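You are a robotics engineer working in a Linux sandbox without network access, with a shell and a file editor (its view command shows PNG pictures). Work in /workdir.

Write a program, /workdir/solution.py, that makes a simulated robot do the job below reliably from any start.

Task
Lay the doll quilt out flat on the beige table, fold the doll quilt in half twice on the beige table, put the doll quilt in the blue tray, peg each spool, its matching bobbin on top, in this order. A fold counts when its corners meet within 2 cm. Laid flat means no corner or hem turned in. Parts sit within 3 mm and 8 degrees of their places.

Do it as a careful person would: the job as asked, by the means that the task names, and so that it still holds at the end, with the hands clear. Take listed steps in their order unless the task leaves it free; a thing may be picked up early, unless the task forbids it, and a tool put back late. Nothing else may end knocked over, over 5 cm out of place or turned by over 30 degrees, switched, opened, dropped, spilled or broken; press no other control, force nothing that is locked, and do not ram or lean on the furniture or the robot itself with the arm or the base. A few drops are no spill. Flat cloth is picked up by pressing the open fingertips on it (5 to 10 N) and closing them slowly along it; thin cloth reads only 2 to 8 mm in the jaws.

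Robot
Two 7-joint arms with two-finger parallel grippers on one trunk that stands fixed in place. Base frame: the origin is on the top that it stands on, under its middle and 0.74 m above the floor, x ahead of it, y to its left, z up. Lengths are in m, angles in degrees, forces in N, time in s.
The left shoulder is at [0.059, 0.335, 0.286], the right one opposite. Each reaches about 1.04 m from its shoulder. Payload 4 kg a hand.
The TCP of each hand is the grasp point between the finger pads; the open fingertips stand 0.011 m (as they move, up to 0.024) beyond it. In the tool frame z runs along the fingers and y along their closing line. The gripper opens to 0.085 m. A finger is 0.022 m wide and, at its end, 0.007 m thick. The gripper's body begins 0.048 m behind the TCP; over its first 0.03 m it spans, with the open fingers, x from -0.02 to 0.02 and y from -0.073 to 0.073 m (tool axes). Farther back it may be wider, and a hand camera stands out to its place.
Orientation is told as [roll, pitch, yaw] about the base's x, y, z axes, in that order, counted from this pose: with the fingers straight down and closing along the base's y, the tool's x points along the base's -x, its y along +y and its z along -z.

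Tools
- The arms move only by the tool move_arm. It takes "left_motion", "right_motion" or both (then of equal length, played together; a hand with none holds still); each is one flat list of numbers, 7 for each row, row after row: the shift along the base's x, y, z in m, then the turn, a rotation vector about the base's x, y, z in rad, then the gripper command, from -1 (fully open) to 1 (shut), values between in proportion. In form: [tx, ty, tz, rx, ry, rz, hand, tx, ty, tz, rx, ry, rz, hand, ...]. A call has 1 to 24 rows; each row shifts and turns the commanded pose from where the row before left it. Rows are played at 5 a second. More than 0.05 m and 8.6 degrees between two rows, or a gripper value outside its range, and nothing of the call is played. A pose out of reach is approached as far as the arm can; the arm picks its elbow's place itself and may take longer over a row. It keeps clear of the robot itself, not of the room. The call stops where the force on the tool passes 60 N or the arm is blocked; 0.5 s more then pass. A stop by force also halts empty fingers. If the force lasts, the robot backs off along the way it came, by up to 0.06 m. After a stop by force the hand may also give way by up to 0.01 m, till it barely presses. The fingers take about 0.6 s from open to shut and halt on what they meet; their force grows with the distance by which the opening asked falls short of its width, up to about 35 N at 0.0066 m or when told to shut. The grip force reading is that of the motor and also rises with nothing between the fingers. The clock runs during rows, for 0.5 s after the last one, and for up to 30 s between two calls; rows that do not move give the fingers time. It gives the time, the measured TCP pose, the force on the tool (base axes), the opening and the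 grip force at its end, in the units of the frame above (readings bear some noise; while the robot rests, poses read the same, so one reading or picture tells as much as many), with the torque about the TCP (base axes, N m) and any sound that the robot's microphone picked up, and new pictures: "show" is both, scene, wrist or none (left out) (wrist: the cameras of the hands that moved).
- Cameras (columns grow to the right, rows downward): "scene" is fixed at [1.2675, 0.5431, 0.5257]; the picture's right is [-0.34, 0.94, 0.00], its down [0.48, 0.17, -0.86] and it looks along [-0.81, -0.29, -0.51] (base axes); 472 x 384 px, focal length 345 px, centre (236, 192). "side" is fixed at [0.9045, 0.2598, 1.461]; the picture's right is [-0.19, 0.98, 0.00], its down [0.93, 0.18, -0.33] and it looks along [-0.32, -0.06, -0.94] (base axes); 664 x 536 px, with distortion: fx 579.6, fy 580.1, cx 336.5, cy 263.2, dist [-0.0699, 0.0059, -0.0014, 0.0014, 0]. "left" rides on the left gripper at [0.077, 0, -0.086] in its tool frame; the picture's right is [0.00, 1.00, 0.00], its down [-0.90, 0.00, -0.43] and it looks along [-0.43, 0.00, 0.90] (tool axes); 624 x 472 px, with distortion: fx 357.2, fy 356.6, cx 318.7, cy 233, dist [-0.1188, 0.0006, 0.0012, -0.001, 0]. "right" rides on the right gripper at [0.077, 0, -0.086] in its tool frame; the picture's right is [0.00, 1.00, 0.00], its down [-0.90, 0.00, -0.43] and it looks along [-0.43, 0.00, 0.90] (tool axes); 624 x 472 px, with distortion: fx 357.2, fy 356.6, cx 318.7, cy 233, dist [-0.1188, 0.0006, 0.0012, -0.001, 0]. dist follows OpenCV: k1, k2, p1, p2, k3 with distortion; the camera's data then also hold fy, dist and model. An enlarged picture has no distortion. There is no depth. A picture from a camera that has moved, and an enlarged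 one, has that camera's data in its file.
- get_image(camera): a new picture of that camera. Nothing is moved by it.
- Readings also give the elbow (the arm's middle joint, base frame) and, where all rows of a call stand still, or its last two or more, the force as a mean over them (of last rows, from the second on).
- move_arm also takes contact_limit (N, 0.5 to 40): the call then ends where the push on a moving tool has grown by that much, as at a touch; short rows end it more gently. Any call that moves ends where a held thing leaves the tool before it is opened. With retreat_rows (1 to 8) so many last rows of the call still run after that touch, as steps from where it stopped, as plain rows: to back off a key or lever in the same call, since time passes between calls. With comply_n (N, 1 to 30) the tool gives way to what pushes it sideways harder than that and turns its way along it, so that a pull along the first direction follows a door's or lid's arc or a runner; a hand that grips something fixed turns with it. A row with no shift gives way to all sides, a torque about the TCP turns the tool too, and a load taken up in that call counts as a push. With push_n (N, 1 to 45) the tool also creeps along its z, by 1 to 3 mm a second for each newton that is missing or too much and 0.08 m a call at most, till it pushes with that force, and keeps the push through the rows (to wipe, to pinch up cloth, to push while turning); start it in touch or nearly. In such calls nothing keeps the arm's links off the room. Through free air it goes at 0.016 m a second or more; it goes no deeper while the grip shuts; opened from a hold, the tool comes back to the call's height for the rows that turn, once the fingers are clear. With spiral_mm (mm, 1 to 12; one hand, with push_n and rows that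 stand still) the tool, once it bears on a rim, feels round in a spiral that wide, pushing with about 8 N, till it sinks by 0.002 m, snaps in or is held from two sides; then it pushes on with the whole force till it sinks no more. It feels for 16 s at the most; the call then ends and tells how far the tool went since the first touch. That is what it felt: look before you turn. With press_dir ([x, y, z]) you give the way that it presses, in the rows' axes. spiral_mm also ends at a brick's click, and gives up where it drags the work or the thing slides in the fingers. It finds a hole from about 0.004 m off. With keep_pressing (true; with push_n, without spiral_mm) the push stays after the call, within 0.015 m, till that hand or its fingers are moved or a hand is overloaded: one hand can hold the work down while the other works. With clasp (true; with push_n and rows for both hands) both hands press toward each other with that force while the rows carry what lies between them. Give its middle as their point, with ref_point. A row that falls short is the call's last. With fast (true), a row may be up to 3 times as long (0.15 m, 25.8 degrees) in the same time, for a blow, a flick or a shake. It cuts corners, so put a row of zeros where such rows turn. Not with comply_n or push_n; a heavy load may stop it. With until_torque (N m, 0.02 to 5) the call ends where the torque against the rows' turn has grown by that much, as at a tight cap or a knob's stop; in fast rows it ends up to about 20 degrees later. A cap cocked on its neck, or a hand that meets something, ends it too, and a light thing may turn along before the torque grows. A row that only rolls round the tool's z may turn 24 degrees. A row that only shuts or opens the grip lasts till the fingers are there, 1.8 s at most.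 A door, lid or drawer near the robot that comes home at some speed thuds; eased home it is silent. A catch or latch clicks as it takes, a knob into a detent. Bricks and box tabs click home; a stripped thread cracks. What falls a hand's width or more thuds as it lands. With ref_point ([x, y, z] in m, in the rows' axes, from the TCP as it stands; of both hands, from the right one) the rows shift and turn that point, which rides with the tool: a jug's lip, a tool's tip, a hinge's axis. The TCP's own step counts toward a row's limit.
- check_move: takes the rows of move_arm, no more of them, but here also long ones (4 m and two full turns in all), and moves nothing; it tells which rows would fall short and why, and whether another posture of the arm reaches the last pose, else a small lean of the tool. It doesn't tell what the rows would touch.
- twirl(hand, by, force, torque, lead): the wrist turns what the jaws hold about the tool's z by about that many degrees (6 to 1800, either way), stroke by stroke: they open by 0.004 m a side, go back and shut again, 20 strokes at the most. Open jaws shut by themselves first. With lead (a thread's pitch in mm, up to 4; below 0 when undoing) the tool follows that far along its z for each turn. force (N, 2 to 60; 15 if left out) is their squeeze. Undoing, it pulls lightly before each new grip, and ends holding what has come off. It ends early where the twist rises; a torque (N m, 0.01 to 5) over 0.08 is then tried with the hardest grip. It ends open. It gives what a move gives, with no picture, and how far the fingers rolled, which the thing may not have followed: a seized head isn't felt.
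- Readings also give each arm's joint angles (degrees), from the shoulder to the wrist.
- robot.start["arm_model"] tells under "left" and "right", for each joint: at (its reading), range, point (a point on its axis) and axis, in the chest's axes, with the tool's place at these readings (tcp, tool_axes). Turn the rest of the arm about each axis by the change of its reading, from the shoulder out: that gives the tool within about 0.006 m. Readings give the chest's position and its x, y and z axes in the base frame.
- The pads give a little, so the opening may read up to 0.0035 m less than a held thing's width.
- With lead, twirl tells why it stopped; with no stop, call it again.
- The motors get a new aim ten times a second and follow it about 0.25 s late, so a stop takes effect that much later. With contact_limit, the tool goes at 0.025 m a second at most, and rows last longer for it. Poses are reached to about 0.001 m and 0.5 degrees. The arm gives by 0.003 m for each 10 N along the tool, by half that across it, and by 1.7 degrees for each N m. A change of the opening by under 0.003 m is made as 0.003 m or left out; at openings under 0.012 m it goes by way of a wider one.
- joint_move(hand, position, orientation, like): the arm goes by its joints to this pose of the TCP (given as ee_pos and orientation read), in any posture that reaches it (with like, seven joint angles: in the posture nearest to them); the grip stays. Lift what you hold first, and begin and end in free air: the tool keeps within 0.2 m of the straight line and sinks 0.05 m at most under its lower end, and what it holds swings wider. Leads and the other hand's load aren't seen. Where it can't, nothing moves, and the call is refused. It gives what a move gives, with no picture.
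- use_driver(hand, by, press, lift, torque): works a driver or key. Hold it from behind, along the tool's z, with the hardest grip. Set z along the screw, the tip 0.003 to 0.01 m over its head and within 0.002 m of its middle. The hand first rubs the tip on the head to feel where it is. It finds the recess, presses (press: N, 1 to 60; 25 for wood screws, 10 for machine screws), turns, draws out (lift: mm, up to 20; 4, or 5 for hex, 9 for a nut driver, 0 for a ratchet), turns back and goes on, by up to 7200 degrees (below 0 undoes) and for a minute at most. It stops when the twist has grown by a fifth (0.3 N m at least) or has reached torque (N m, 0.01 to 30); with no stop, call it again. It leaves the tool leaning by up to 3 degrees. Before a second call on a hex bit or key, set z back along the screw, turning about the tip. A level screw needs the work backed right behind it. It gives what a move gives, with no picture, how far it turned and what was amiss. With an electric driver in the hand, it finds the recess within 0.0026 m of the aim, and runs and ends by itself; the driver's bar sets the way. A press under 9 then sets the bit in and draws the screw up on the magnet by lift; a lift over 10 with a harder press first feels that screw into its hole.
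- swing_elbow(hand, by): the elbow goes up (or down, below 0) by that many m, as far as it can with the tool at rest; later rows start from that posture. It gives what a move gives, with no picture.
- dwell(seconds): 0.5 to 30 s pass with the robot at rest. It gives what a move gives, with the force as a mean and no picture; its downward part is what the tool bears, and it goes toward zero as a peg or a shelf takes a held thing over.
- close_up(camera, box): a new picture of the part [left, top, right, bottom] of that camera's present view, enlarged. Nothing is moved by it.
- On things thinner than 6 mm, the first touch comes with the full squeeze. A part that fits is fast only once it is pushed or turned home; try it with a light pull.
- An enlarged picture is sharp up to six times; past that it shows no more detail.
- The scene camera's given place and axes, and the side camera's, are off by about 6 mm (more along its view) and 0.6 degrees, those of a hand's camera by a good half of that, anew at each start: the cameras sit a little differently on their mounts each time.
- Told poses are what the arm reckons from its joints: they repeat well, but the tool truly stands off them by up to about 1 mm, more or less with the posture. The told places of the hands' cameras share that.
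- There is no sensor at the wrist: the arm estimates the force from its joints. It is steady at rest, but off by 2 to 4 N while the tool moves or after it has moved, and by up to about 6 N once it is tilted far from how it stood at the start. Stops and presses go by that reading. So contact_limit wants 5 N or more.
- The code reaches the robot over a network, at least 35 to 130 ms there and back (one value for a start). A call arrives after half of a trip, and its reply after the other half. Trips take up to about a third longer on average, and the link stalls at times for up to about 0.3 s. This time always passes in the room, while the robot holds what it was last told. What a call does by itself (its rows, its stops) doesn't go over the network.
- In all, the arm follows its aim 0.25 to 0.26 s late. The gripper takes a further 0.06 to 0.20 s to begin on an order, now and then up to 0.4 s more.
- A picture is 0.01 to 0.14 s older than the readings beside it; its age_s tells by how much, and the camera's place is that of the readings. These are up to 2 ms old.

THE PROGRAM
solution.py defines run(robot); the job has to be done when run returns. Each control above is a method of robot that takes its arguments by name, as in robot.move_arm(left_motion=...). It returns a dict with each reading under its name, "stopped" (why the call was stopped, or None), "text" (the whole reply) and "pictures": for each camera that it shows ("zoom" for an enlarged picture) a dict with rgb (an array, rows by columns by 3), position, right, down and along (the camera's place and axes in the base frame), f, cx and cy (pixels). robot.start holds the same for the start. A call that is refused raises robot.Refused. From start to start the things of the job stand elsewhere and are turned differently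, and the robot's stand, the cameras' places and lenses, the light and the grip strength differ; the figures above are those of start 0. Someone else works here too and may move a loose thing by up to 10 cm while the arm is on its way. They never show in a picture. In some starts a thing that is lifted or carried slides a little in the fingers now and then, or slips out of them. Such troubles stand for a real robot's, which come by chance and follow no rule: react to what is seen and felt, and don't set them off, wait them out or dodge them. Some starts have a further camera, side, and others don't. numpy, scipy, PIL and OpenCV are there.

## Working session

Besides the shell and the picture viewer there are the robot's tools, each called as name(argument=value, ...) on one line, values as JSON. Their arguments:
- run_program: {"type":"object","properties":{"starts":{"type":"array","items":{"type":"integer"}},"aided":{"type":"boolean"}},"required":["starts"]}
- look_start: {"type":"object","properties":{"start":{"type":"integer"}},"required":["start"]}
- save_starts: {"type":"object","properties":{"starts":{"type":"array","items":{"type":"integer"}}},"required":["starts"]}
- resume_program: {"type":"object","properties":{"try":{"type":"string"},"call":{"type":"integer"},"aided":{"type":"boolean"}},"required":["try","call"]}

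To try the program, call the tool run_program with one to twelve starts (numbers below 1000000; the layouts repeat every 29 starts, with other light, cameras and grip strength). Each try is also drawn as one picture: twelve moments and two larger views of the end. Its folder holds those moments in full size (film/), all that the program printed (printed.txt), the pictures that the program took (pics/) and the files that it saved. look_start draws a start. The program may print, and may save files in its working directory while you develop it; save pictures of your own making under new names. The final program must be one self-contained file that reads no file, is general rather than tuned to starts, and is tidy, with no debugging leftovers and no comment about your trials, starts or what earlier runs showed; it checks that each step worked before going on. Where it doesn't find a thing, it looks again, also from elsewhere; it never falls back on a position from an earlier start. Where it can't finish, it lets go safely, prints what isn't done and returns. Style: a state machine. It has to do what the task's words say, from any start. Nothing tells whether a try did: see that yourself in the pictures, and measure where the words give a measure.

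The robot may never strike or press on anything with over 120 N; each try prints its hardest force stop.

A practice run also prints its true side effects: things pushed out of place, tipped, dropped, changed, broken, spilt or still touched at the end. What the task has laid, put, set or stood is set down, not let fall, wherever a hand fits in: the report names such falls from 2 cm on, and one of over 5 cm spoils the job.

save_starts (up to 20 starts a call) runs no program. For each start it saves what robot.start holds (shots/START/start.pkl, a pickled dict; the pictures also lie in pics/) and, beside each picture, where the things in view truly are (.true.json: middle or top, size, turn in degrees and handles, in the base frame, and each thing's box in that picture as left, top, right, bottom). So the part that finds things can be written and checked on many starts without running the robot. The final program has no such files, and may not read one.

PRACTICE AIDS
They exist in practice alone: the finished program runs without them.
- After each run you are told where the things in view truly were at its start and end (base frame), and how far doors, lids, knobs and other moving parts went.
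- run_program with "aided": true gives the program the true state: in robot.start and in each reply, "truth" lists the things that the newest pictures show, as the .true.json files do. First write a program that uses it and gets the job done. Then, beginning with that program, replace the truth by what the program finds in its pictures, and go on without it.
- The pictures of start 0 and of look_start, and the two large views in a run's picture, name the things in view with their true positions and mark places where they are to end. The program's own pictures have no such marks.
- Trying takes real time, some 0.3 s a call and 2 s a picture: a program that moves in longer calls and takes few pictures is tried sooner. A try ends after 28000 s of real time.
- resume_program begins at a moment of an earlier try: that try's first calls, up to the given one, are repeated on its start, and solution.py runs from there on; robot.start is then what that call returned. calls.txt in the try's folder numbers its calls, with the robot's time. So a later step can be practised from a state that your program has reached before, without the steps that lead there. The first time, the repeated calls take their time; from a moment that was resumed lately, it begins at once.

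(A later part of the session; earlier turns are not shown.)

View /workdir/view/a.png

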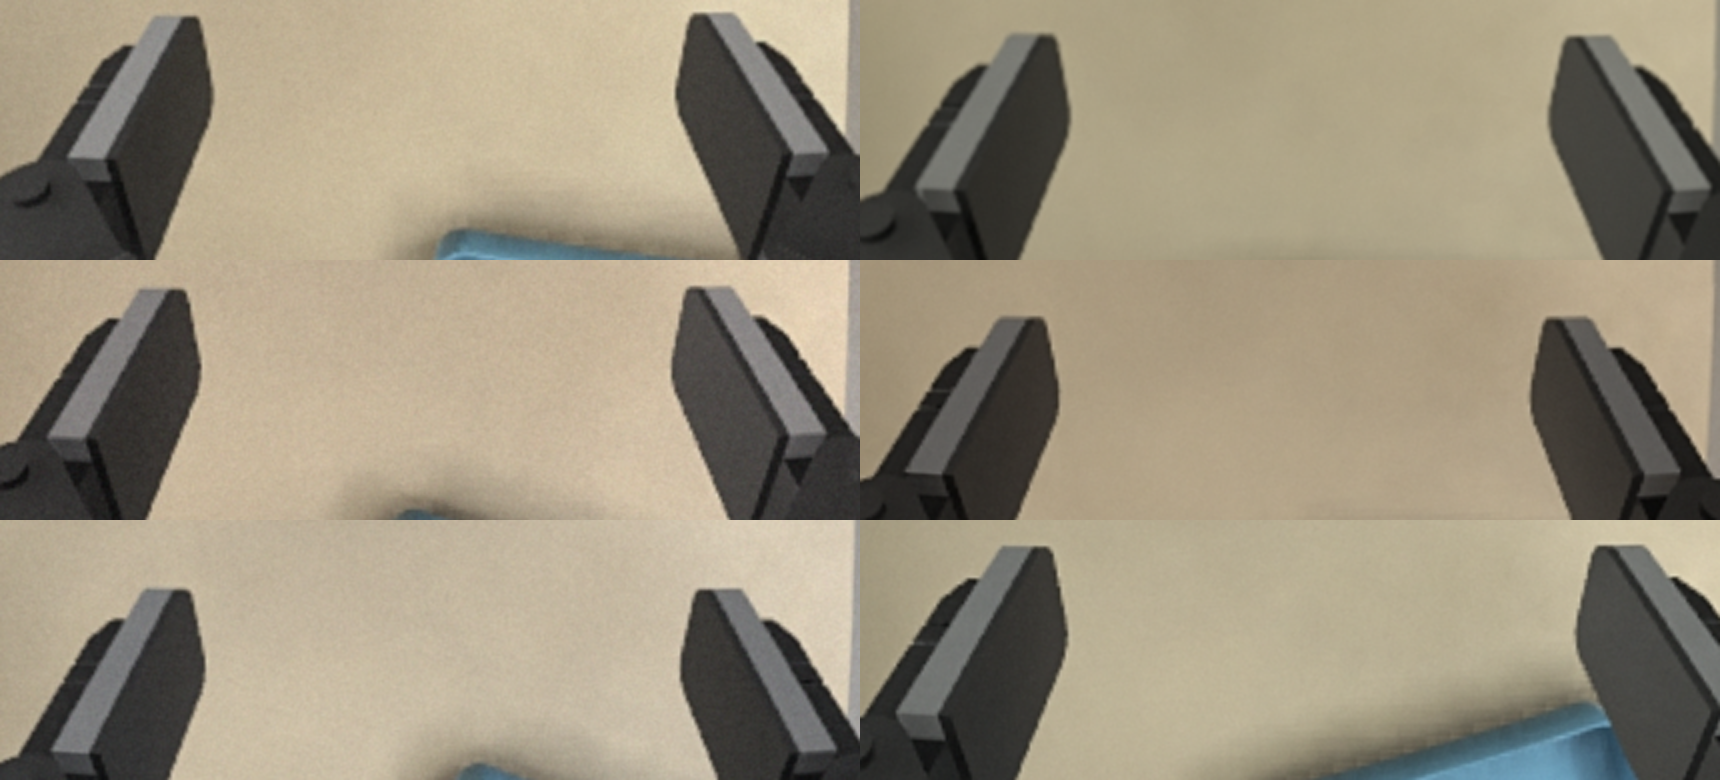

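```bash
cd /workdir; cat > src/a_core.py <<'E'
"""Lay out the doll quilt, fold it twice, put it in the tray, then peg the spools and bobbins.

Lengths are in metres and angles in degrees, in the robot's base frame. A hand's pose is its
TCP, a yaw, and a tilt: the level vector along which the fingers lean off straight down. The
hand's camera sits on the side opposite to the yaw's direction.
"""
from dataclasses import dataclass

import cv2
import numpy as np
from scipy import ndimage
from scipy.optimize import minimize
from scipy.spatial.transform import Rotation

HANDS = ("left", "right")
SHOULDER = {"left": np.array([0.06, 0.33, 0.286]), "right": np.array([0.06, -0.33, 0.286])}
UPPER_ARM, FOREARM, WRIST_TO_TCP = 0.421, 0.314, 0.309
FULL_GAP = 0.085
CAMERA_IN_TOOL = np.array([0.077, 0.0, -0.086])
CAMERA_PITCH = 25.5

# The table that carries the robot: U runs along it, V across it away from its front edge.
TABLE_YAW = 45.0
U = np.array([np.cos(np.radians(TABLE_YAW)), np.sin(np.radians(TABLE_YAW))])
V = np.array([-U[1], U[0]])
TABLE_U, TABLE_V = (-0.53, 0.89), (-0.464, 0.336)
TABLE_RGB = np.array([198.0, 180.0, 143.0])


class Mishap(Exception):
    """A step went wrong; the hands let go and the step is tried afresh."""


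# ---------------------------------------------------------------------------- geometry

def norm(v):
    return float(np.linalg.norm(v))


def unit(v):
    return np.asarray(v, float) / max(norm(v), 1e-9)


def heading(v):
    return float(np.degrees(np.arctan2(v[1], v[0])))


def along(angle):
    return np.array([np.cos(np.radians(angle)), np.sin(np.radians(angle))])


def across(v):
    return np.array([-v[1], v[0]])


def wrap(angle):
    return (angle + 180.0) % 360.0 - 180.0


def at(xy, z):
    return np.array([xy[0], xy[1], z], float)


def on_table(points, margin=0.0):
    u, v = points[..., :2] @ U, points[..., :2] @ V
    return ((u > TABLE_U[0] + margin) & (u < TABLE_U[1] - margin)
            & (v > TABLE_V[0] + margin) & (v < TABLE_V[1] - margin))


@dataclass
class Rect:
    centre: np.ndarray
    angle: float
    size: tuple

    @property
    def axes(self):
        return np.array([along(self.angle), along(self.angle + 90)])

    def distance(self, points):
        """Distance of points from the outline, below zero inside."""
        over = abs((points[..., :2] - self.centre) @ self.axes.T) - np.array(self.size) / 2
        return np.linalg.norm(np.maximum(over, 0), axis=-1) + np.minimum(over.max(-1), 0)

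    def grid(self, step):
        a, b = (np.linspace(-s / 2, s / 2, int(s / step) + 2) for s in self.size)
        return self.centre + np.stack(np.meshgrid(a, b), -1).reshape(-1, 2) @ self.axes


# ---------------------------------------------------------------------------- arms

def tool_axes(yaw, tilt=(0.0, 0.0)):
    lean = Rotation.from_rotvec(np.radians([tilt[1], -tilt[0], 0.0]))
    return (lean * Rotation.from_euler("z", yaw, degrees=True)).as_matrix() @ np.diag([-1.0, 1.0, -1.0])


def leaning(yaw, lean):
    """The tilt that turns the hand about its closing line, bringing the camera over the tips."""
    return -lean * along(yaw)


def easy_yaw(hand, xy):
    """The yaw that leaves the last joint in the middle of its range."""
    return heading(np.asarray(xy)[:2] - SHOULDER[hand][:2]) + 180.0


def in_reach(hand, p, yaw, tilt):
    """Whether the arm takes this pose with its elbow up and room left in its joints."""
    fingers = tool_axes(yaw, tilt)[:, 2]
    wrist = p - WRIST_TO_TCP * fingers - SHOULDER[hand]
    far, out = norm(wrist), norm(wrist[:2])
    if not 0.27 < far < 0.712 or out < 0.2 or abs(wrap(yaw - easy_yaw(hand, p))) > 150:
        return False
    slope = np.arctan2(wrist[2], out) - np.arccos((far**2 + FOREARM**2 - UPPER_ARM**2) / (2 * far * FOREARM))
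    forearm = at(unit(wrist[:2]) * np.cos(slope), np.sin(slope))
    return bool(forearm @ fingers > np.cos(np.radians(106)))


def reaching_tilt(hand, p):
    """The least lean, away from the shoulder or toward it, that brings p within reach."""
    yaw = easy_yaw(hand, p)
    for lean in sorted(range(-30, 60), key=abs):
        if in_reach(hand, p, yaw, leaning(yaw, lean)):
            return leaning(yaw, lean)
    return leaning(yaw, 45.0)


def tip_reach(gap):
    """How far the fingertips stand beyond the TCP."""
    return float(np.interp(gap, [0.0, 0.04, 0.06, 0.08, FULL_GAP], [0.0245, 0.024, 0.0205, 0.014, 0.011]))


def hand_boxes(gap):
    """The hand as boxes (middle, half size) in the tool frame; the fingers come first."""
    tip, half = tip_reach(gap), gap / 2
    boxes = []
    for side in (-1, 1):
        boxes += [((0, side * (half + 0.004), tip - 0.007), (0.011, 0.004, 0.007)),
                  ((0, side * (half + 0.008), tip - 0.026), (0.011, 0.008, 0.012)),
                  ((0, side * (half + 0.012), tip - 0.050), (0.018, 0.020, 0.012))]
    boxes += [((0, 0, -0.066), (0.02, 0.052 + half / 2, 0.018)),
              ((0, 0, -0.19), (0.045, 0.05, 0.11)),
              ((0.072, 0, -0.105), (0.028, 0.045, 0.022))]
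    return np.array(boxes, float)


def clearance(p, axes, gap, points):
    """The least distance between the hand in this pose and any of the points."""
    if not len(points):
        return 1.0
    boxes = hand_boxes(gap)
    over = abs(((points - p) @ axes)[:, None] - boxes[:, 0]) - boxes[:, 1]
    return float((np.linalg.norm(np.maximum(over, 0), axis=-1) + np.minimum(over.max(-1), 0)).min())


def grip_command(gap):
    return float(np.clip(1 - 2 * gap / FULL_GAP, -1, 1))


class Arms:
    """Moves the two hands through way points and keeps their latest readings."""

    def __init__(self, robot):
        self.robot = robot
        self.read = robot.start
        self.grip = {h: grip_command(self.gap(h)) for h in HANDS}

    def pos(self, hand):
        return np.array(self.read[hand + "_ee_pos"], float)

    def axes(self, hand):
        turn = Rotation.from_euler("xyz", self.read[hand + "_orientation"], degrees=True)
        return turn.as_matrix() @ tool_axes(0.0)

    def gap(self, hand):
        return self.read[hand + "_finger_gap"]

    def joints(self, hand):
        return self.read[hand + "_joint angles"]

    def pose(self, hand):
        """[x, y, z, yaw, tilt x, tilt y], the yaw counted as the last joint is wound."""
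        p, axes = self.pos(hand), self.axes(hand)
        tilt = unit(axes[:2, 2]) * np.degrees(np.arccos(np.clip(-axes[2, 2], -1, 1)))
        yaw = heading((tool_axes(0.0) @ tool_axes(0.0, tilt).T @ axes)[:, 1]) - 90
        wound = easy_yaw(hand, p) + self.joints(hand)[6] * (-1 if hand == "left" else 1)
        return np.array([*p, wound + wrap(yaw - wound), *tilt])

    def play(self, rows, may_stop=False, **options):
        """Plays rows for one hand or both; tells whether they were cut short."""
        for first in range(0, len(next(iter(rows.values()))), 24):
            part = {h: np.array(r[first:first + 24], float) for h, r in rows.items()}
            self.read = self.robot.move_arm(**{h + "_motion": r.ravel().tolist() for h, r in part.items()}, **options)
            self.grip.update({h: r[-1, 6] for h, r in part.items()})
            if self.read["stopped"]:
                if may_stop or "contact_limit" in options:
                    return True
                raise Mishap(self.read["stopped"])
        return False

    def move(self, ways, step=0.045, **options):
        """Takes hands through way points: dicts with any of p, yaw, tilt and gap.

        What a way point leaves out stays as it is; the tilt "reach" is the least that serves.
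        """
        now = {h: self.pose(h) for h in ways}
        axes = {h: self.axes(h) for h in ways}
        grip = dict(self.grip)
        rows = {h: [] for h in ways}
        for leg in zip(*ways.values()):
            change, count = {}, 1
            for hand, way in zip(ways, leg):
                p = np.array(way.get("p", now[hand][:3]), float)
                middle = easy_yaw(hand, p)
                yaw = middle + wrap(way["yaw"] - middle) if "yaw" in way else now[hand][3]
                tilt = way.get("tilt", now[hand][4:])
                tilt = reaching_tilt(hand, p) if isinstance(tilt, str) else tilt
                change[hand] = np.array([*p, yaw, *tilt]) - now[hand]
                if "gap" in way:
                    grip[hand] = grip_command(way["gap"])
                count = max(count, int(np.ceil(norm(change[hand][:3]) / step - 1e-6)),
                            int(np.ceil(norm(change[hand][3:]) / 7.7)))
            for hand in ways:
                for _ in range(count):
                    now[hand] = now[hand] + change[hand] / count
                    turned = tool_axes(now[hand][3], now[hand][4:])
                    turn = Rotation.from_matrix(turned @ axes[hand].T).as_rotvec()
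                    rows[hand].append([*change[hand][:3] / count, *turn, grip[hand]])
                    axes[hand] = turned
        return self.play(rows, **options)

    def go(self, hand, *ways, **options):
        return self.move({hand: ways}, **options)

    def travel(self, hand, p, yaw, tilt, height=0.15, **way):
        """Goes to a pose by rising first, crossing no lower than height, then sinking."""
        here, ways = self.pos(hand), []
        if norm(here[:2] - p[:2]) > 0.02 and here[2] < height - 0.01:
            ways.append(dict(p=at(here, height)))
        ways.append(dict(p=at(p, max(p[2], height)), yaw=yaw, tilt=tilt, **way))
        if p[2] < height:
            ways.append(dict(p=p))
        self.go(hand, *ways)

    def set_gap(self, hands, gap):
        self.move({h: [dict(gap=gap)] * 3 for h in hands})
E
cat > src/b_vision.py <<'E'


# ---------------------------------------------------------------------------- cameras

def sample(image, xy):
    """Reads an image between its pixels, at an array of (column, row) pairs."""
    flat = np.asarray(xy, np.float32).reshape(-1, 2)
    padded = np.resize(flat, (-(-len(flat) // 1024), 1024, 2))
    values = cv2.remap(image, padded, None, cv2.INTER_LINEAR, borderMode=cv2.BORDER_REPLICATE)
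    return values.reshape(-1, *image.shape[2:])[:len(flat)].reshape(*np.shape(xy)[:-1], *image.shape[2:])


def hsv(rgb):
    """Hue in degrees, saturation, and brightness as a share of the table's."""
    h, s, v = cv2.cvtColor(np.asarray(rgb, np.float32).reshape(-1, 1, 3), cv2.COLOR_RGB2HSV).T
    return tuple(c.reshape(np.shape(rgb)[:-1]) for c in (h, s, v / TABLE_RGB[0]))


def chroma(rgb):
    return rgb / np.maximum(rgb.sum(-1, keepdims=True), 1.0)


def disc(radius):
    return cv2.getStructuringElement(cv2.MORPH_ELLIPSE, (2 * int(radius) + 1,) * 2)


def morph(mask, operation, radius):
    return cv2.morphologyEx(mask.astype(np.uint8), operation, disc(max(radius, 1))) > 0


@dataclass
class Plan:
    """A picture redrawn as seen from straight above, true to scale at one height."""
    points: np.ndarray
    rgb: np.ndarray
    seen: np.ndarray
    step: float

    def xy(self, pixels):
        return self.points[0, 0, :2] + np.asarray(pixels, float) * self.step

    def pixel(self, xy):
        return (np.asarray(xy)[..., :2] - self.points[0, 0, :2]) / self.step


class View:
    """A hand camera's picture, with its colours balanced on the table's."""

    def __init__(self, picture, tcp, tool, gap, mount, cast):
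        self.picture, self.tcp, self.tool, self.gap = picture, tcp, tool, gap
        self.focal = np.array([picture["f"], picture.get("fy", picture["f"])])
        self.middle = np.array([picture["cx"], picture["cy"]])
        self.rgb = picture["rgb"].astype(np.float32)
        self.remount(mount)
        self.cast = self.table_colour(cast)
        self.rgb *= (TABLE_RGB / self.cast).astype(np.float32)

    def remount(self, mount):
        """Corrects the camera's told place by a shift in the tool frame and a roll."""
        told = np.array([self.picture[k] for k in ("right", "down", "along")], float)
        self.origin = np.array(self.picture["position"]) + self.tool @ mount[:3]
        self.axes = Rotation.from_euler("z", mount[3]).as_matrix() @ told

    def bearings(self, points):
        local = (points - self.origin) @ self.axes.T
        return local[..., :2] / np.maximum(local[..., 2:], 1e-3)

    def pixels(self, points):
        n = np.clip(self.bearings(points), -1.3, 1.3)
        k1, k2, p1, p2, k3 = self.picture.get("dist", [0.0] * 5)
        x, y, r2 = n[..., 0], n[..., 1], (n**2).sum(-1)
        radial = 1 + r2 * (k1 + r2 * (k2 + r2 * k3))
        bent = np.stack([x * radial + 2 * p1 * x * y + p2 * (r2 + 2 * x * x),
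                         y * radial + 2 * p2 * x * y + p1 * (r2 + 2 * y * y)], -1)
        return bent * self.focal + self.middle

    def colours(self, points):
        return sample(self.rgb, self.pixels(points))

    def sees(self, points):
        """Which points lie in the picture and aren't behind the camera's own fingers."""
        corners = np.array(np.meshgrid([-1, 1], [-1, 1], [-1, 1])).reshape(3, -1).T
        hidden = np.zeros((600, 600), np.uint8)
        for middle, half in hand_boxes(self.gap)[:7]:
            outline = self.bearings(self.tcp + (middle + corners * (half + 0.0015)) @ self.tool.T)
            cv2.fillConvexPoly(hidden, cv2.convexHull((outline * 200 + 300).astype(np.int32)), 255)
        n, px = self.bearings(points), self.pixels(points)
        inside = ((px > 1) & (px < np.array(self.rgb.shape[1::-1]) - 2) & (abs(n) < 1.2)).all(-1)
        return inside & (sample(hidden, np.clip(n, -1.4, 1.4) * 200 + 300) == 0)

    def table_colour(self, cast):
        """The table's colour in this picture; cast is what it was in the camera's last one."""
        ground = self.grid(self.origin[:2], 1.2 * self.origin[2], 0.0, self.origin[2] / 40)
        colours = self.colours(ground[self.sees(ground) & on_table(ground, 0.01)])
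        if cast is None:
            cast = np.median(colours, 0)
        for tolerance in (0.03, 0.015):
            alike = colours[np.linalg.norm(chroma(colours) - chroma(cast), axis=-1) < tolerance]
            if len(alike) > 150:
                cast = np.median(alike, 0)
        return cast

    @staticmethod
    def grid(centre, half, z, step):
        ticks = np.arange(-half, half + step / 2, step)
        x, y = np.meshgrid(centre[0] + ticks, centre[1] + ticks)
        return np.stack([x, y, np.full_like(x, z)], -1)

    def plan(self, centre, half, z, step):
        points = self.grid(centre, half, z, step)
        return Plan(points, self.colours(points), self.sees(points), step)

    def slide(self, point, z):
        """Where the line of sight through a point meets another height."""
        ray = point - self.origin
        return self.origin + ray * (z - self.origin[2]) / ray[2]


def fit_mount(view):
    """How far the camera sits from its told place, found from the outline of the open fingers."""
    edge, outward = [], []
    for side in (-1, 1):
        corners = np.array([[0.008, 0.050, 0.011], [0.008, 0.0435, 0.011],
                            [-0.0095, 0.0435, 0.011], [-0.0095, 0.0435, -0.015]]) * [1, side, 1]
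        corners = view.tcp + corners @ view.tool.T
        for a, b, count in zip(corners, corners[1:], (10, 10, 10)):
            edge += [a + (b - a) * t for t in np.linspace(0.2, 0.8, count)]
            outward += [side * across(unit(view.pixels(b) - view.pixels(a)))] * count
    edge, outward = np.array(edge), np.array(outward)
    light = np.log(cv2.GaussianBlur(view.rgb.max(2), (0, 0), 0.8) + 60)

    def contrast(pixels, width):
        step = sample(light, pixels + outward * width) - sample(light, pixels - outward * width)
        return np.minimum(step, 0.45).mean(-1)

    def misfit(x):
        view.remount(x * [0.001, 0.001, 0.001, 0.01])
        return -contrast(view.pixels(edge), 0.7)

    shifts = np.array(np.meshgrid(*[np.arange(-14, 14.1, 0.7)] * 3)).reshape(3, -1).T
    view.remount(np.zeros(4))
    best = shifts[contrast(view.pixels(edge - (0.001 * shifts @ view.tool.T)[:, None]), 1.5).argmax()]
    start = np.array([*best, 0.0])
    x = minimize(misfit, start, method="Nelder-Mead",
                 options=dict(initial_simplex=start + np.vstack([np.zeros(4), 0.5 * np.eye(4)]))).x
    return x * [0.001, 0.001, 0.001, 0.01]


def triangulate(sightings):
    """The point nearest to the lines of sight (view, point), and by how much they miss it."""
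    flats = [np.eye(3) - np.outer(*[unit(p - view.origin)] * 2) for view, p in sightings]
    point = np.linalg.solve(sum(flats), sum(f @ p for f, (_, p) in zip(flats, sightings)))
    return point, max(norm(f @ (point - p)) for f, (_, p) in zip(flats, sightings))


def fit_rect(plan, mask, size, least):
    """The rectangle of this size that best covers the mask, or None if it fills under least of it."""
    weight = np.where(plan.seen, np.where(mask, 1.0, -0.5), 0.0).astype(np.float32)
    reach = int(np.hypot(*size) / 2 / plan.step) + 4
    offsets = View.grid((0, 0), reach * plan.step, 0, plan.step)

    def best_at(angle):
        depth = Rect(np.zeros(2), angle, size).distance(offsets) / plan.step
        kernel = (1.5 * np.clip(0.5 - depth, 0, 1) - 0.5 * np.clip(3.5 - depth, 0, 1)).astype(np.float32)
        fit = cv2.filter2D(weight, -1, kernel, borderType=cv2.BORDER_CONSTANT)
        _, score, _, pixel = cv2.minMaxLoc(fit)
        return score, angle, pixel

    _, angle, _ = max(map(best_at, range(0, 180, 6)))
    _, angle, pixel = max(map(best_at, np.arange(angle - 4, angle + 5)))
    rect = Rect(plan.xy(pixel), float(angle), size)
    filled = (mask & plan.seen & (rect.distance(plan.points) < 0)).sum() * plan.step**2
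    return rect if filled > least * size[0] * size[1] else None


class Eyes:
    """Takes pictures with the hand cameras; the first of each also calibrates it."""

    def __init__(self, arms):
        self.arms = arms
        self.mount, self.cast = {}, {}

    def look(self, hand):
        picture = self.arms.robot.get_image(camera=hand)["pictures"][hand]
        view = View(picture, self.arms.pos(hand), self.arms.axes(hand), self.arms.gap(hand),
                    self.mount.get(hand, np.zeros(4)), self.cast.get(hand))
        self.cast[hand] = view.cast
        if hand not in self.mount and view.gap > FULL_GAP - 0.001:
            self.mount[hand] = fit_mount(view)
            view.remount(self.mount[hand])
            log('mount', hand, self.mount[hand].round(4))  #DBG
        return view

    def look_down(self, hand, xy, height, yaw=None):
        """Brings the camera over a spot, with open fingers, and takes a picture."""
        yaw = easy_yaw(hand, xy) if yaw is None else yaw
        for lean in (CAMERA_PITCH, 30, 20, 35, 15, 40, 10, 45, 5, 50):
            tilt = leaning(yaw, lean)
            p = at(xy, height) - tool_axes(yaw, tilt) @ CAMERA_IN_TOOL
            if in_reach(hand, p, yaw, tilt):
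                break
        else:
            p = at(xy, height) - tool_axes(yaw, leaning(yaw, CAMERA_PITCH)) @ CAMERA_IN_TOOL
            tilt = reaching_tilt(hand, p)
        self.arms.travel(hand, p, yaw, tilt, height=min(p[2], 0.15), gap=FULL_GAP)
        return self.look(hand)
E
cat > src/c_things.py <<'E'


# ---------------------------------------------------------------------------- rigid things

TRAY_SIZE, TRAY_RIM = (0.245, 0.245), 0.04
BOARD_SIZE, BOARD_TOP = (0.19, 0.11), 0.008
STAND_SIZE, STAND_TOP = (0.14, 0.07), 0.018
PEG_OFFSET, PEG_TOP = 0.035, 0.083
RADIUS = {"spool": 0.014, "bobbin": 0.010}
HEIGHT = {"spool": 0.044, "bobbin": 0.012}
HUE = {"teal": 178.0, "orange": 22.0}


@dataclass
class Part:
    """A spool or bobbin. top is the middle of its upper face, or of its ridge if it is askew."""
    kind: str
    colour: str
    top: np.ndarray
    lies_along: float = None

    @property
    def upright(self):
        return self.lies_along is None

    def body(self):
        """Points on its surface."""
        ring = np.array([along(a) for a in range(0, 360, 30)]) * RADIUS[self.kind]
        if not self.upright and self.kind == "spool":
            ring = Rect(np.zeros(2), self.lies_along, (HEIGHT["spool"], 2 * RADIUS["spool"])).grid(0.007)
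        return np.array([at(self.top[:2] + r, z) for r in ring for z in np.arange(self.top[2], 0, -0.006)])


def thread_masks(rgb):
    h, s, v = hsv(rgb)
    return {"teal": (abs(h - HUE["teal"]) < 17) & (s > 0.42) & (v > 0.15),
            "orange": (abs(h - HUE["orange"]) < 8) & (s > 0.68) & (v > 0.35)}


def find_tray(view, near, half=0.3):
    plan = view.plan(near, half, TRAY_RIM, 0.002)
    h, s, _ = hsv(plan.rgb)
    blue = morph((abs(h - 203) < 14) & (s > 0.25) & plan.seen, cv2.MORPH_OPEN, 1)
    labels, count = ndimage.label(morph(blue, cv2.MORPH_CLOSE, 2))
    if not count:
        return None
    blue = ndimage.binary_fill_holes(labels == 1 + np.bincount(labels.ravel())[1:].argmax())
    return fit_rect(plan, blue, TRAY_SIZE, 0.45)


def find_stand(view, near, half=0.3):
    plan = view.plan(near, half, STAND_TOP, 0.002 if half > 0.15 else 0.001)
    h, s, v = hsv(plan.rgb)
    return fit_rect(plan, (abs(h - 21) < 10) & (s > 0.3) & (s < 0.7) & (v < 0.85), STAND_SIZE, 0.55)


def find_board(view, near, half=0.3):
    plan = view.plan(near, half, BOARD_TOP, 0.002)
    h, s, v = hsv(plan.rgb)
    felt = ((abs(h - 215) < 50) | (s < 0.06)) & (s < 0.3) & (v < 0.85) & on_table(plan.points)
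    return fit_rect(plan, felt, BOARD_SIZE, 0.6)


def peg_places(stand):
    return [stand.centre + side * PEG_OFFSET * along(stand.angle) for side in (-1, 1)]


def find_peg_tip(view, near):
    """The bright tip of a bare peg, seen against the brown stand."""
    plan = view.plan(near, 0.012, PEG_TOP, 0.0002)
    blue = cv2.GaussianBlur(plan.rgb[..., 2], (0, 0), 1.5)
    labels, count = ndimage.label(blue > np.median(blue) + 32)
    for label in range(1, count + 1):
        rows, columns = np.nonzero(labels == label)
        middle, radius = cv2.minEnclosingCircle(np.c_[columns, rows].astype(np.float32))
        if 0.0018 < radius * plan.step < 0.0034 and len(rows) > 1.8 * radius**2:
            return plan.xy(middle)
    return None


def trace_rim(view, centre, radius):
    """Fits a level circle to the edge round centre: its middle, radius and the share that fits."""
    rays = np.array([at(along(a), 0) for a in range(0, 360, 10)])
    radii = np.linspace(0.7, 1.3, 49) * radius
    for _ in range(2):
        profile = view.colours(centre + rays[:, None] * radii[:, None])
        change = np.linalg.norm(ndimage.gaussian_filter1d(profile, 2, axis=1, order=1), axis=-1)
        peaks = (change > 0.5 * change.max(1, keepdims=True)) & (change >= np.roll(change, -1, 1))
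        found = radii[peaks.argmax(1)]
        terms, weight = np.c_[rays[:, :2], np.ones(len(rays))], np.ones(len(rays))
        for _ in range(8):
            x = np.linalg.lstsq(terms * weight[:, None], found * weight, rcond=None)[0]
            miss = abs(terms @ x - found)
            weight = 1 / np.sqrt(1 + (miss / (0.02 * radius))**4)
        centre = centre + at(x, 0)
    return centre, float(x[2]), float((miss < 0.06 * radius).mean())


def spool_colour(view, top):
    """The thread's colour, or None where the spool's side doesn't show."""
    facing = heading(view.origin - top)
    side = np.array([top + at(0.0125 * along(facing + a), -depth)
                     for a in range(-40, 41, 20) for depth in np.arange(0.012, 0.04, 0.003)])
    shares = {name: (mask & view.sees(side)).mean() for name, mask in thread_masks(view.colours(side)).items()}
    name = max(shares, key=shares.get)
    return name if shares[name] > 0.2 else None


def find_upright(view, kind, near, half, z):
    """Parts of one kind whose upper face, a plain disc with a dark hole, is at about height z."""
    plan = view.plan(near, half, z, 0.001 if half > 0.05 else 0.0005)
    light = plan.rgb.max(2) + 10
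    dark = 1 - (cv2.GaussianBlur(light, (0, 0), 0.0016 / plan.step) / cv2.GaussianBlur(light, (0, 0), 0.0045 / plan.step))
    spots = (dark > 0.1) & (dark == cv2.dilate(dark, disc(0.005 / plan.step))) & plan.seen
    ring = np.array([at(along(a), 0) * r * RADIUS[kind] for a in range(0, 360, 20) for r in (0.6, 0.7)])
    parts = []
    for spot in plan.points[spots & on_table(plan.points, -0.02)]:
        face = view.colours(spot + ring)
        usual = np.median(face, 0)
        h, s, v = hsv(usual)
        colour = next((name for name, hue in HUE.items() if abs(wrap(h - hue)) < 14), None)
        fits = (s < 0.17 and v > 0.85) if kind == "spool" else (colour and s > 0.17 and v > 0.4)
        if not fits or np.percentile(np.linalg.norm(face - usual, axis=1), 85) > 0.13 * norm(usual):
            continue
        top, radius, share = trace_rim(view, spot, RADIUS[kind])
        if share > 0.6 and abs(radius / RADIUS[kind] - 1) < 0.15 and norm(top - spot) < 0.002:
            parts.append(Part(kind, spool_colour(view, top) if kind == "spool" else colour, top))
    return parts


def find_askew(view, near, half, upright):
    """Patches of thread colour that no upright part accounts for: parts that lie or lean."""
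    plan = view.plan(near, half, 0.014, 0.001)
    parts = []
    for colour, mask in thread_masks(plan.rgb).items():
        mask = morph(morph(mask & plan.seen, cv2.MORPH_CLOSE, 2), cv2.MORPH_OPEN, 3)
        labels, count = ndimage.label(ndimage.binary_fill_holes(mask & on_table(plan.points, -0.02)))
        for label in range(1, count + 1):
            points = plan.points[labels == label]
            middle, size, angle = cv2.minAreaRect(points[:, :2].astype(np.float32) * 1000)
            middle, length, width = np.array(middle) / 1000, max(size) / 1000, min(size) / 1000
            angle += 90 * (size[1] > size[0])
            shadows = [view.slide(p.top - [0, 0, drop * HEIGHT[p.kind]], 0.014)[:2]
                       for p in upright for drop in (0, 0.5, 1)]
            if any(norm(middle - s) < 0.016 for s in shadows) or len(points) * 1e-6 < 0.65 * length * width:
                continue
            if 0.031 < length < 0.046 and 0.021 < width < 0.032:
                parts.append(Part("spool", colour, at(middle, 2 * RADIUS["spool"]), angle))
            elif 0.016 < length < 0.029 and 0.009 < width < 0.024:
                parts.append(Part("bobbin", colour, at(middle, 0.018), angle + 90))
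    return parts


def find_parts(view, near, half):
    upright = [part for kind in RADIUS for part in find_upright(view, kind, near, half, HEIGHT[kind] + BOARD_TOP / 2)]
    return upright + find_askew(view, near, half, upright)
E
cat > dev/t_parts.py <<'E'
import pickle,glob,sys,time
def log(*a): pass
for f in ('a_core','b_vision','c_things'): exec(open(f'src/{f}.py').read())
def load(f,mount=np.zeros(4),cast=None,h='left'):
    p,T,l=pickle.load(open(f,'rb')); R=Rotation.from_euler('xyz',l[h+'_orientation'],degrees=True).as_matrix()@tool_axes(0)
    return View(p,np.array(l[h+'_ee_pos']),R,l[h+'_finger_gap'],mount,cast),{t['name']:t for t in T or []}
if __name__=='__main__':
  for d in sorted(glob.glob('runs/020_*')):
    cal=pickle.load(open(d+'/cal.pkl','rb')); t0=time.time()
    ms=[fit_mount(load(f'{d}/v_{t}.pkl')[0]) for t in('a','b','p1')]
    print(d,(cal[:3]*1000).round(1),[ (m*1000).round(1).tolist() for m in ms],round(time.time()-t0,1))
    cast=None
    for tag in 'a c e p0 p1 p2 p3'.split():
        v,T=load(f'{d}/v_{tag}.pkl',ms[0],cast); cast=v.cast; half=0.3 if tag=='a' else 0.15
        out=[]
        for p in find_parts(v,v.origin[:2],half):
            c=[t for n,t in T.items() if p.kind in n and norm(np.array(t['centre'][:2])-p.top[:2])<0.02]
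            if not c: out.append(f'FALSE {p}'); continue
            t=c[0]; e=(v.slide(p.top,t['foot_top_z'][1]) if p.upright else p.top)[:2]-t['centre'][:2]
            out.append(f"{t['name'][0]}{p.kind[0]}:{str(p.colour)[0]}{'' if p.upright else '@%d'%p.lies_along} {norm(e)*1000:.1f}")
        s=find_stand(v,v.origin[:2],half); t=T.get('peg stand')
        if s is not None and t:
            out.append('stand %.1f %.0f'%(norm(s.centre-t['centre'][:2])*1000,s.angle-t['yaw']))
            if tag=='c':
                tips=[find_peg_tip(v,q) for q in peg_places(s)]
                out.append('tips '+str([None if q is None else ((q-t['centre'][:2])@s.axes.T*1000).round(1).tolist() for q in tips]))
        if tag=='a':
            b=find_board(v,v.origin[:2]); out.append('board '+('None' if b is None else str((b.centre.round(3),b.angle))))
        print('   ',tag,' | '.join(out))
E
python3 dev/t_parts.py
```

```text
runs/020_start0 [-2.3 -1.9 -9.1] [[0.6, -1.3, -10.4, 0.5], [0.7, -1.4, -11.2, 1.3], [1.0, 0.7, -11.1, -21.9]] 1.8
    a ts:N 1.8 | os:o 2.6 | ob:o 1.9 | tb:t 2.5 | stand 2.4 0 | board (array([0.779, 0.254]), 48.0)
    c os:o 2.2 | stand 2.2 0 | tips [[-33.1, -0.1], [35.4, -0.2]]
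    e os:o 2.1 | stand 2.4 0
    p0 ts:N 1.6 | FALSE Part(kind='bobbin', colour='orange', top=array([0.76959607, 0.28667322, 0.018     ]), lies_along=180.0)
    p1 tb:t 2.6
    p2 os:N 1.0 | ob:o 1.4 | tb:t 2.4
    p3 os:o 1.1 | ob:o 1.5 | tb:t 2.6
runs/020_start10 [ 0.7 -1.9 -2.3] [[1.8, -1.7, -5.6, -2.3], [1.2, -1.5, -5.2, 0.9], [1.7, -2.4, -4.8, 4.1]] 1.6
    a ts:t 0.8 | os:o 1.0 | ob:o 0.9 | tb:t 1.5 | stand 0.9 -1 | board (array([0.776, 0.252]), 40.0)
    c tb:t 2.5 | stand 1.6 -1 | tips [[-34.2, -1.1], [34.7, -0.5]]
    e tb:t 2.5 | stand 1.9 0
    p0 ts:N 0.5 | os:o 1.2 | ob:o 0.9 | tb:t 1.2
    p1 ts:t 1.1 | os:o 1.1 | ob:o 0.9 | tb:t 0.8
    p2 ts:t 1.3 | os:N 0.1 | ob:o 0.6 | tb:t 0.6
    p3 ts:N 0.4 | os:o 0.7 | ob:o 0.5 | tb:t 1.0
runs/020_start13 [-0.6 -0.3 -5.2] [[0.7, 0.9, -7.0, -1.1], [0.4, 0.4, -7.1, -1.1], [2.1, 0.9, -6.2, -3.0]] 1.8
    a os:o 3.1 | ts:t 3.4 | tb:t 3.1 | ob:o 2.0 | stand 2.9 0 | board (array([0.782, 0.253]), 46.0)
    c os:o 1.6 | ts:t 2.8 | stand 1.5 0 | tips [[-34.0, -0.2], [34.6, -0.1]]
    e os:o 1.8 | ts:t 2.3 | ob:o 1.5 | stand 1.7 0
    p0 ts:N 1.3
    p1 os:o 3.1 | tb:t 1.5 | ob:o 1.3
    p2 os:N 1.8 | tb:t 1.6 | ob:o 0.9
    p3 os:o 1.6 | tb:t 0.8 | ob:o 0.5
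runs/020_start18 [ 3.3  0.9 -3.2] [[6.2, 0.4, -4.6, 2.1], [5.8, 0.5, -4.7, 0.9], [6.1, 0.1, -4.9, -1.3]] 1.8
    a os:o 0.5 | tb:t 1.6 | ob:o 1.5 | ts:t@109 0.5 | stand 1.0 -1 | board (array([0.784, 0.248]), 40.0)
    c os:o 2.0 | ob:o 2.6 | ts:t@109 2.8 | stand 1.8 0 | tips [[-33.3, 0.6], [35.9, 0.3]]
    e os:o 2.0 | ts:t@108 2.4 | stand 1.9 0
    p0 os:o 1.5 | ts:t@108 1.0 | stand 1.4 1
    p1 os:o 1.0 | tb:t 1.0 | ob:o 0.9
    p2 os:N 0.8 | tb:t 1.1 | ob:o 0.7 | ts:t@109 5.4
    p3 os:o 0.4 | tb:t 1.3 | ob:o 0.8 | FALSE Part(kind='bobbin', colour='teal', top=array([0.78284863, 0.35632147, 0.018     ]), lies_along=270.0)
runs/020_start2 [ 3.3 -1.5 -1. ] [[7.2, -1.1, -3.0, 1.6], [6.9, -1.3, -3.2, 1.2], [6.8, -1.0, -3.2, 1.7]] 1.6
    a os:o 1.4 | ts:t 1.7 | ob:o 1.1 | tb:t 1.8 | stand 3.1 0 | board (array([0.785, 0.243]), 39.0)
    c os:o 3.7 | tb:t 1.7 | stand 1.2 0 | tips [[-33.3, -1.1], [35.2, -1.1]]
    e os:o 3.6 | stand 2.7 0
    p0 ts:N 0.7 | FALSE Part(kind='bobbin', colour='orange', top=array([0.78466034, 0.27601617, 0.018     ]), lies_along=205.20112228393555)
    p1 ob:o 3.0 | tb:t 1.3 | FALSE Part(kind='bobbin', colour='orange', top=array([0.78013354, 0.27726776, 0.018     ]), lies_along=180.0) | stand 1.8 0
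    p2 os:N 2.0 | ts:t 3.4 | ob:o 1.8
    p3 os:o 1.6 | ts:t 2.7 | ob:o 1.0
runs/020_start21 [-5.6 -3.6  2.9] [[-4.8, -3.5, 0.2, -0.1], [-4.7, -3.6, 1.6, -18.3], [-3.8, -5.0, 0.0, 18.8]] 1.5
    a ts:t 3.1 | os:o 2.8 | tb:t 1.9 | ob:o 3.7 | stand 2.7 0 | board (array([0.787, 0.256]), 46.0)
    c os:o 3.1 | stand 1.7 0 | tips [[-33.4, -0.6], [35.3, -0.4]]
    e os:o 3.2 | ob:o 4.4 | stand 2.7 0
    p0 ts:N 0.8 | ob:o 0.9 | FALSE Part(kind='bobbin', colour='orange', top=array([0.77967358, 0.28306619, 0.018     ]), lies_along=270.0)
    p1 tb:t 1.2
    p2 os:N 0.4 | ob:o 1.7
    p3 ts:t 1.9 | os:o 0.1 | ob:o 1.0
runs/020_start23 [ 0.9  0.  -1.9] [[2.7, 1.0, -5.7, 0.9], [1.6, 1.4, -3.8, 1.5], [1.3, 1.5, -4.1, 2.1]] 1.7
    a ts:t 4.2 | os:o 3.9 | ob:o 3.6 | tb:t@209 4.5 | stand 5.3 0 | board (array([0.791, 0.276]), 41.0)
    c os:o 3.4 | ob:o 2.6 | stand 2.3 0 | tips [[-33.4, 0.8], [36.1, 1.1]]
    e os:o 3.2 | ob:o 2.5 | stand 2.9 0
    p0 ts:N 1.1
    p1 ob:o 3.8 | tb:t@213 1.9
    p2 os:N 1.8 | ob:o 0.7 | tb:t@270 7.1
    p3 os:o 3.3 | ob:o 1.5 | tb:t@189 1.9
runs/020_start24 [ 1.7  4.7 -3. ] [[3.3, 3.7, -6.2, 1.0], [2.6, 3.4, -5.7, -3.5], [3.2, 3.6, -5.6, 3.3]] 1.6
    a ts:N 0.9 | os:o 2.2 | tb:t 0.8 | ob:o 1.7 | stand 3.4 0 | board (array([0.776, 0.26 ]), 43.0)
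    c os:o 2.6 | stand 2.2 0 | tips [[-33.2, 0.8], [35.6, 0.1]]
    e os:o 2.8 | ob:o 2.8 | stand 3.4 0
    p0 ts:N 0.8 | stand 1.8 0
    p1 os:o 3.4 | tb:t 0.9 | ob:o 2.0
    p2 os:N 1.3 | ob:o 0.5
    p3 os:o 2.3 | tb:t 0.6 | ob:o 1.2
runs/020_start27 [-2.2 -2.5  0.9] [[-0.6, -2.1, -0.4, -8.0], [-0.6, -2.7, 0.2, 1.3], [-1.1, -2.2, -0.0, -4.0]] 1.7
    a ts:N 1.3 | os:o 2.3 | ob:o 1.4 | tb:t 1.6 | stand 3.8 0 | board (array([0.784, 0.247]), 44.0)
    c os:o 2.8 | ob:o 2.2 | stand 2.8 0 | tips [[-32.2, 0.6], [36.8, 0.4]]
    e os:o 2.9 | ob:o 2.5 | stand 2.8 0
    p0 ts:N 1.3 | tb:t 0.8 | stand 1.1 0
    p1 ts:N 1.8 | tb:t 1.0
    p2 os:N 1.5 | ob:o 1.1 | stand 3.5 -1
    p3 os:o 1.5 | ob:o 1.3
runs/020_start7 [-0.4  0.3 -2.3] [[2.3, 0.6, -4.9, -7.0], [1.8, 0.5, -4.6, -7.1], [1.9, 1.5, -3.8, 0.8]] 1.5
    a ts:t 1.9 | os:o 2.1 | ob:o 2.5 | tb:t 3.3 | stand 2.1 0 | board (array([0.787, 0.257]), 45.0)
    c os:o 3.7 | tb:t 3.6 | stand 2.3 0 | tips [[-33.5, -1.4], [35.3, -1.5]]
    e os:N 3.2 | ob:o 3.9 | tb:t 3.5 | stand 2.8 0
    p0 ts:N 2.0 | ob:o 1.8
    p1 tb:t 1.7
    p2 ts:t 3.1 | os:N 1.2 | ob:o 1.8 | stand 4.1 0
    p3 ts:N 2.3 | os:o 1.6 | ob:o 1.7
```

```bash
cd /workdir; cat > dev/t_cal3.py <<'E'
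exec(open('dev/t_parts.py').read().split("if __name__")[0])
data=[]
for d in sorted(glob.glob('runs/020_*')):
    cal=pickle.load(open(d+'/cal.pkl','rb'))
    for t in ('a','b'):
        v=load(f'{d}/v_{t}.pkl')[0]; v.origin=v.origin+v.tool@cal[:3]; v.axes=Rotation.from_rotvec(cal[3:]).as_matrix()@v.axes
        light=cv2.GaussianBlur(v.rgb.max(2),(0,0),0.6)
        row=[]
        for side in(-1,1):
            C=np.array([[0.008, 0.050, 0.011], [0.008, 0.0435, 0.011],[-0.0095, 0.0435, 0.011], [-0.0095, 0.0435, -0.015]])*[1,side,1]
            P=v.pixels(v.tcp+C@v.tool.T)
            for a,b in zip(P,P[1:]):
                n=side*across(unit(b-a))
                for ts in ((0.25,0.3,0.35,0.4),(0.6,0.65,0.7,0.75)):
                    o=np.arange(-8,8,0.1); prof=sample(light,np.array([a+(b-a)*t+n*o[:,None] for t in ts])).mean(0)
                    row.append(o[np.argmax(ndimage.gaussian_filter1d(prof,5,order=1))])
        data.append(row)
print(np.round(np.median(data,0),2)); print(np.round(np.std(data,0),2))
v=load('runs/020_start24/v_a.pkl')[0]
cv2.imwrite('view/a.png',cv2.resize(v.rgb[270:400,110:240,::-1].clip(0,255).astype(np.uint8),None,fx=5,fy=5,interpolation=cv2.INTER_CUBIC))
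E
python3 dev/t_cal3.py
```

```text
[0.3  0.55 2.   2.   4.45 4.9  0.6  0.3  1.   1.   3.75 4.1 ]
[3.19 1.87 1.23 1.2  1.11 1.21 1.7  1.82 0.84 0.82 1.42 1.53]
```

```bash
cd /workdir; cat > dev/t_cal3.py <<'E'
exec(open('dev/t_parts.py').read().split("if __name__")[0])
from scipy.optimize import least_squares
E=[]
def corners(q,side): return np.array([[q[0],0.050,0.011],[q[0],q[1],0.011],[q[2],q[3],0.011],[q[4],q[3],-0.015]])*[1,side,1]
q0=np.array([0.008,0.043,-0.0105,0.0428,-0.011])
for i,d in enumerate(sorted(glob.glob('runs/020_*'))):
    cal=pickle.load(open(d+'/cal.pkl','rb'))
    for t in ('a','b'):
        v=load(f'{d}/v_{t}.pkl')[0]; v.origin=v.origin+v.tool@cal[:3]; v.axes=Rotation.from_rotvec(cal[3:]).as_matrix()@v.axes
        light=cv2.GaussianBlur(v.rgb.max(2),(0,0),0.6)
        for side in(-1,1):
            P=v.pixels(v.tcp+corners(q0,side)@v.tool.T)
            for k,(a,b) in enumerate(zip(P,P[1:])):
                n=side*across(unit(b-a))
                for ts in ((0.25,0.3,0.35,0.4),(0.6,0.65,0.7,0.75)):
                    o=np.arange(-6,6,0.1); prof=sample(light,np.array([a+(b-a)*t+n*o[:,None] for t in ts])).mean(0)
                    E.append((i,v,side,k,a+(b-a)*np.mean(ts)+n*o[np.argmax(ndimage.gaussian_filter1d(prof,5,order=1))]))
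def res(x):
    q=x[:5]/1000; D=x[5:].reshape(-1,3)/1000; r=[]
    for i,v,side,k,px in E:
        a,b=v.pixels(v.tcp+(corners(q,side)[k:k+2]-D[i])@v.tool.T); r.append((px-a)@across(unit(b-a)))
    return np.r_[r,x[5:]*0.1,x[5:].reshape(-1,3).mean(0)*100]
r=least_squares(res,np.r_[q0*1000,np.zeros(30)],loss='soft_l1',f_scale=0.5,max_nfev=25)
print(r.x[:5].round(2)); print(r.x[5:].reshape(-1,3).round(1)); print(np.median(abs(r.fun[:len(E)])))
E
python3 dev/t_cal3.py
```

```text
[  8.12  42.93 -11.41  42.97 -11.58]
[[ 0.6 -0.2  0.4]
 [-1.   0.  -0.2]
 [-0.1 -0.3 -0.3]
 [ 0.1  0.1 -0. ]
 [ 1.3  0.2 -0.2]
 [-0.4  0.   0. ]
 [-0.4 -0.3 -0.2]
 [-0.4 -0.9 -0.5]
 [-0.5  0.2  1.2]
 [ 0.7 -0.1 -0.1]]
0.3123107832385291
```

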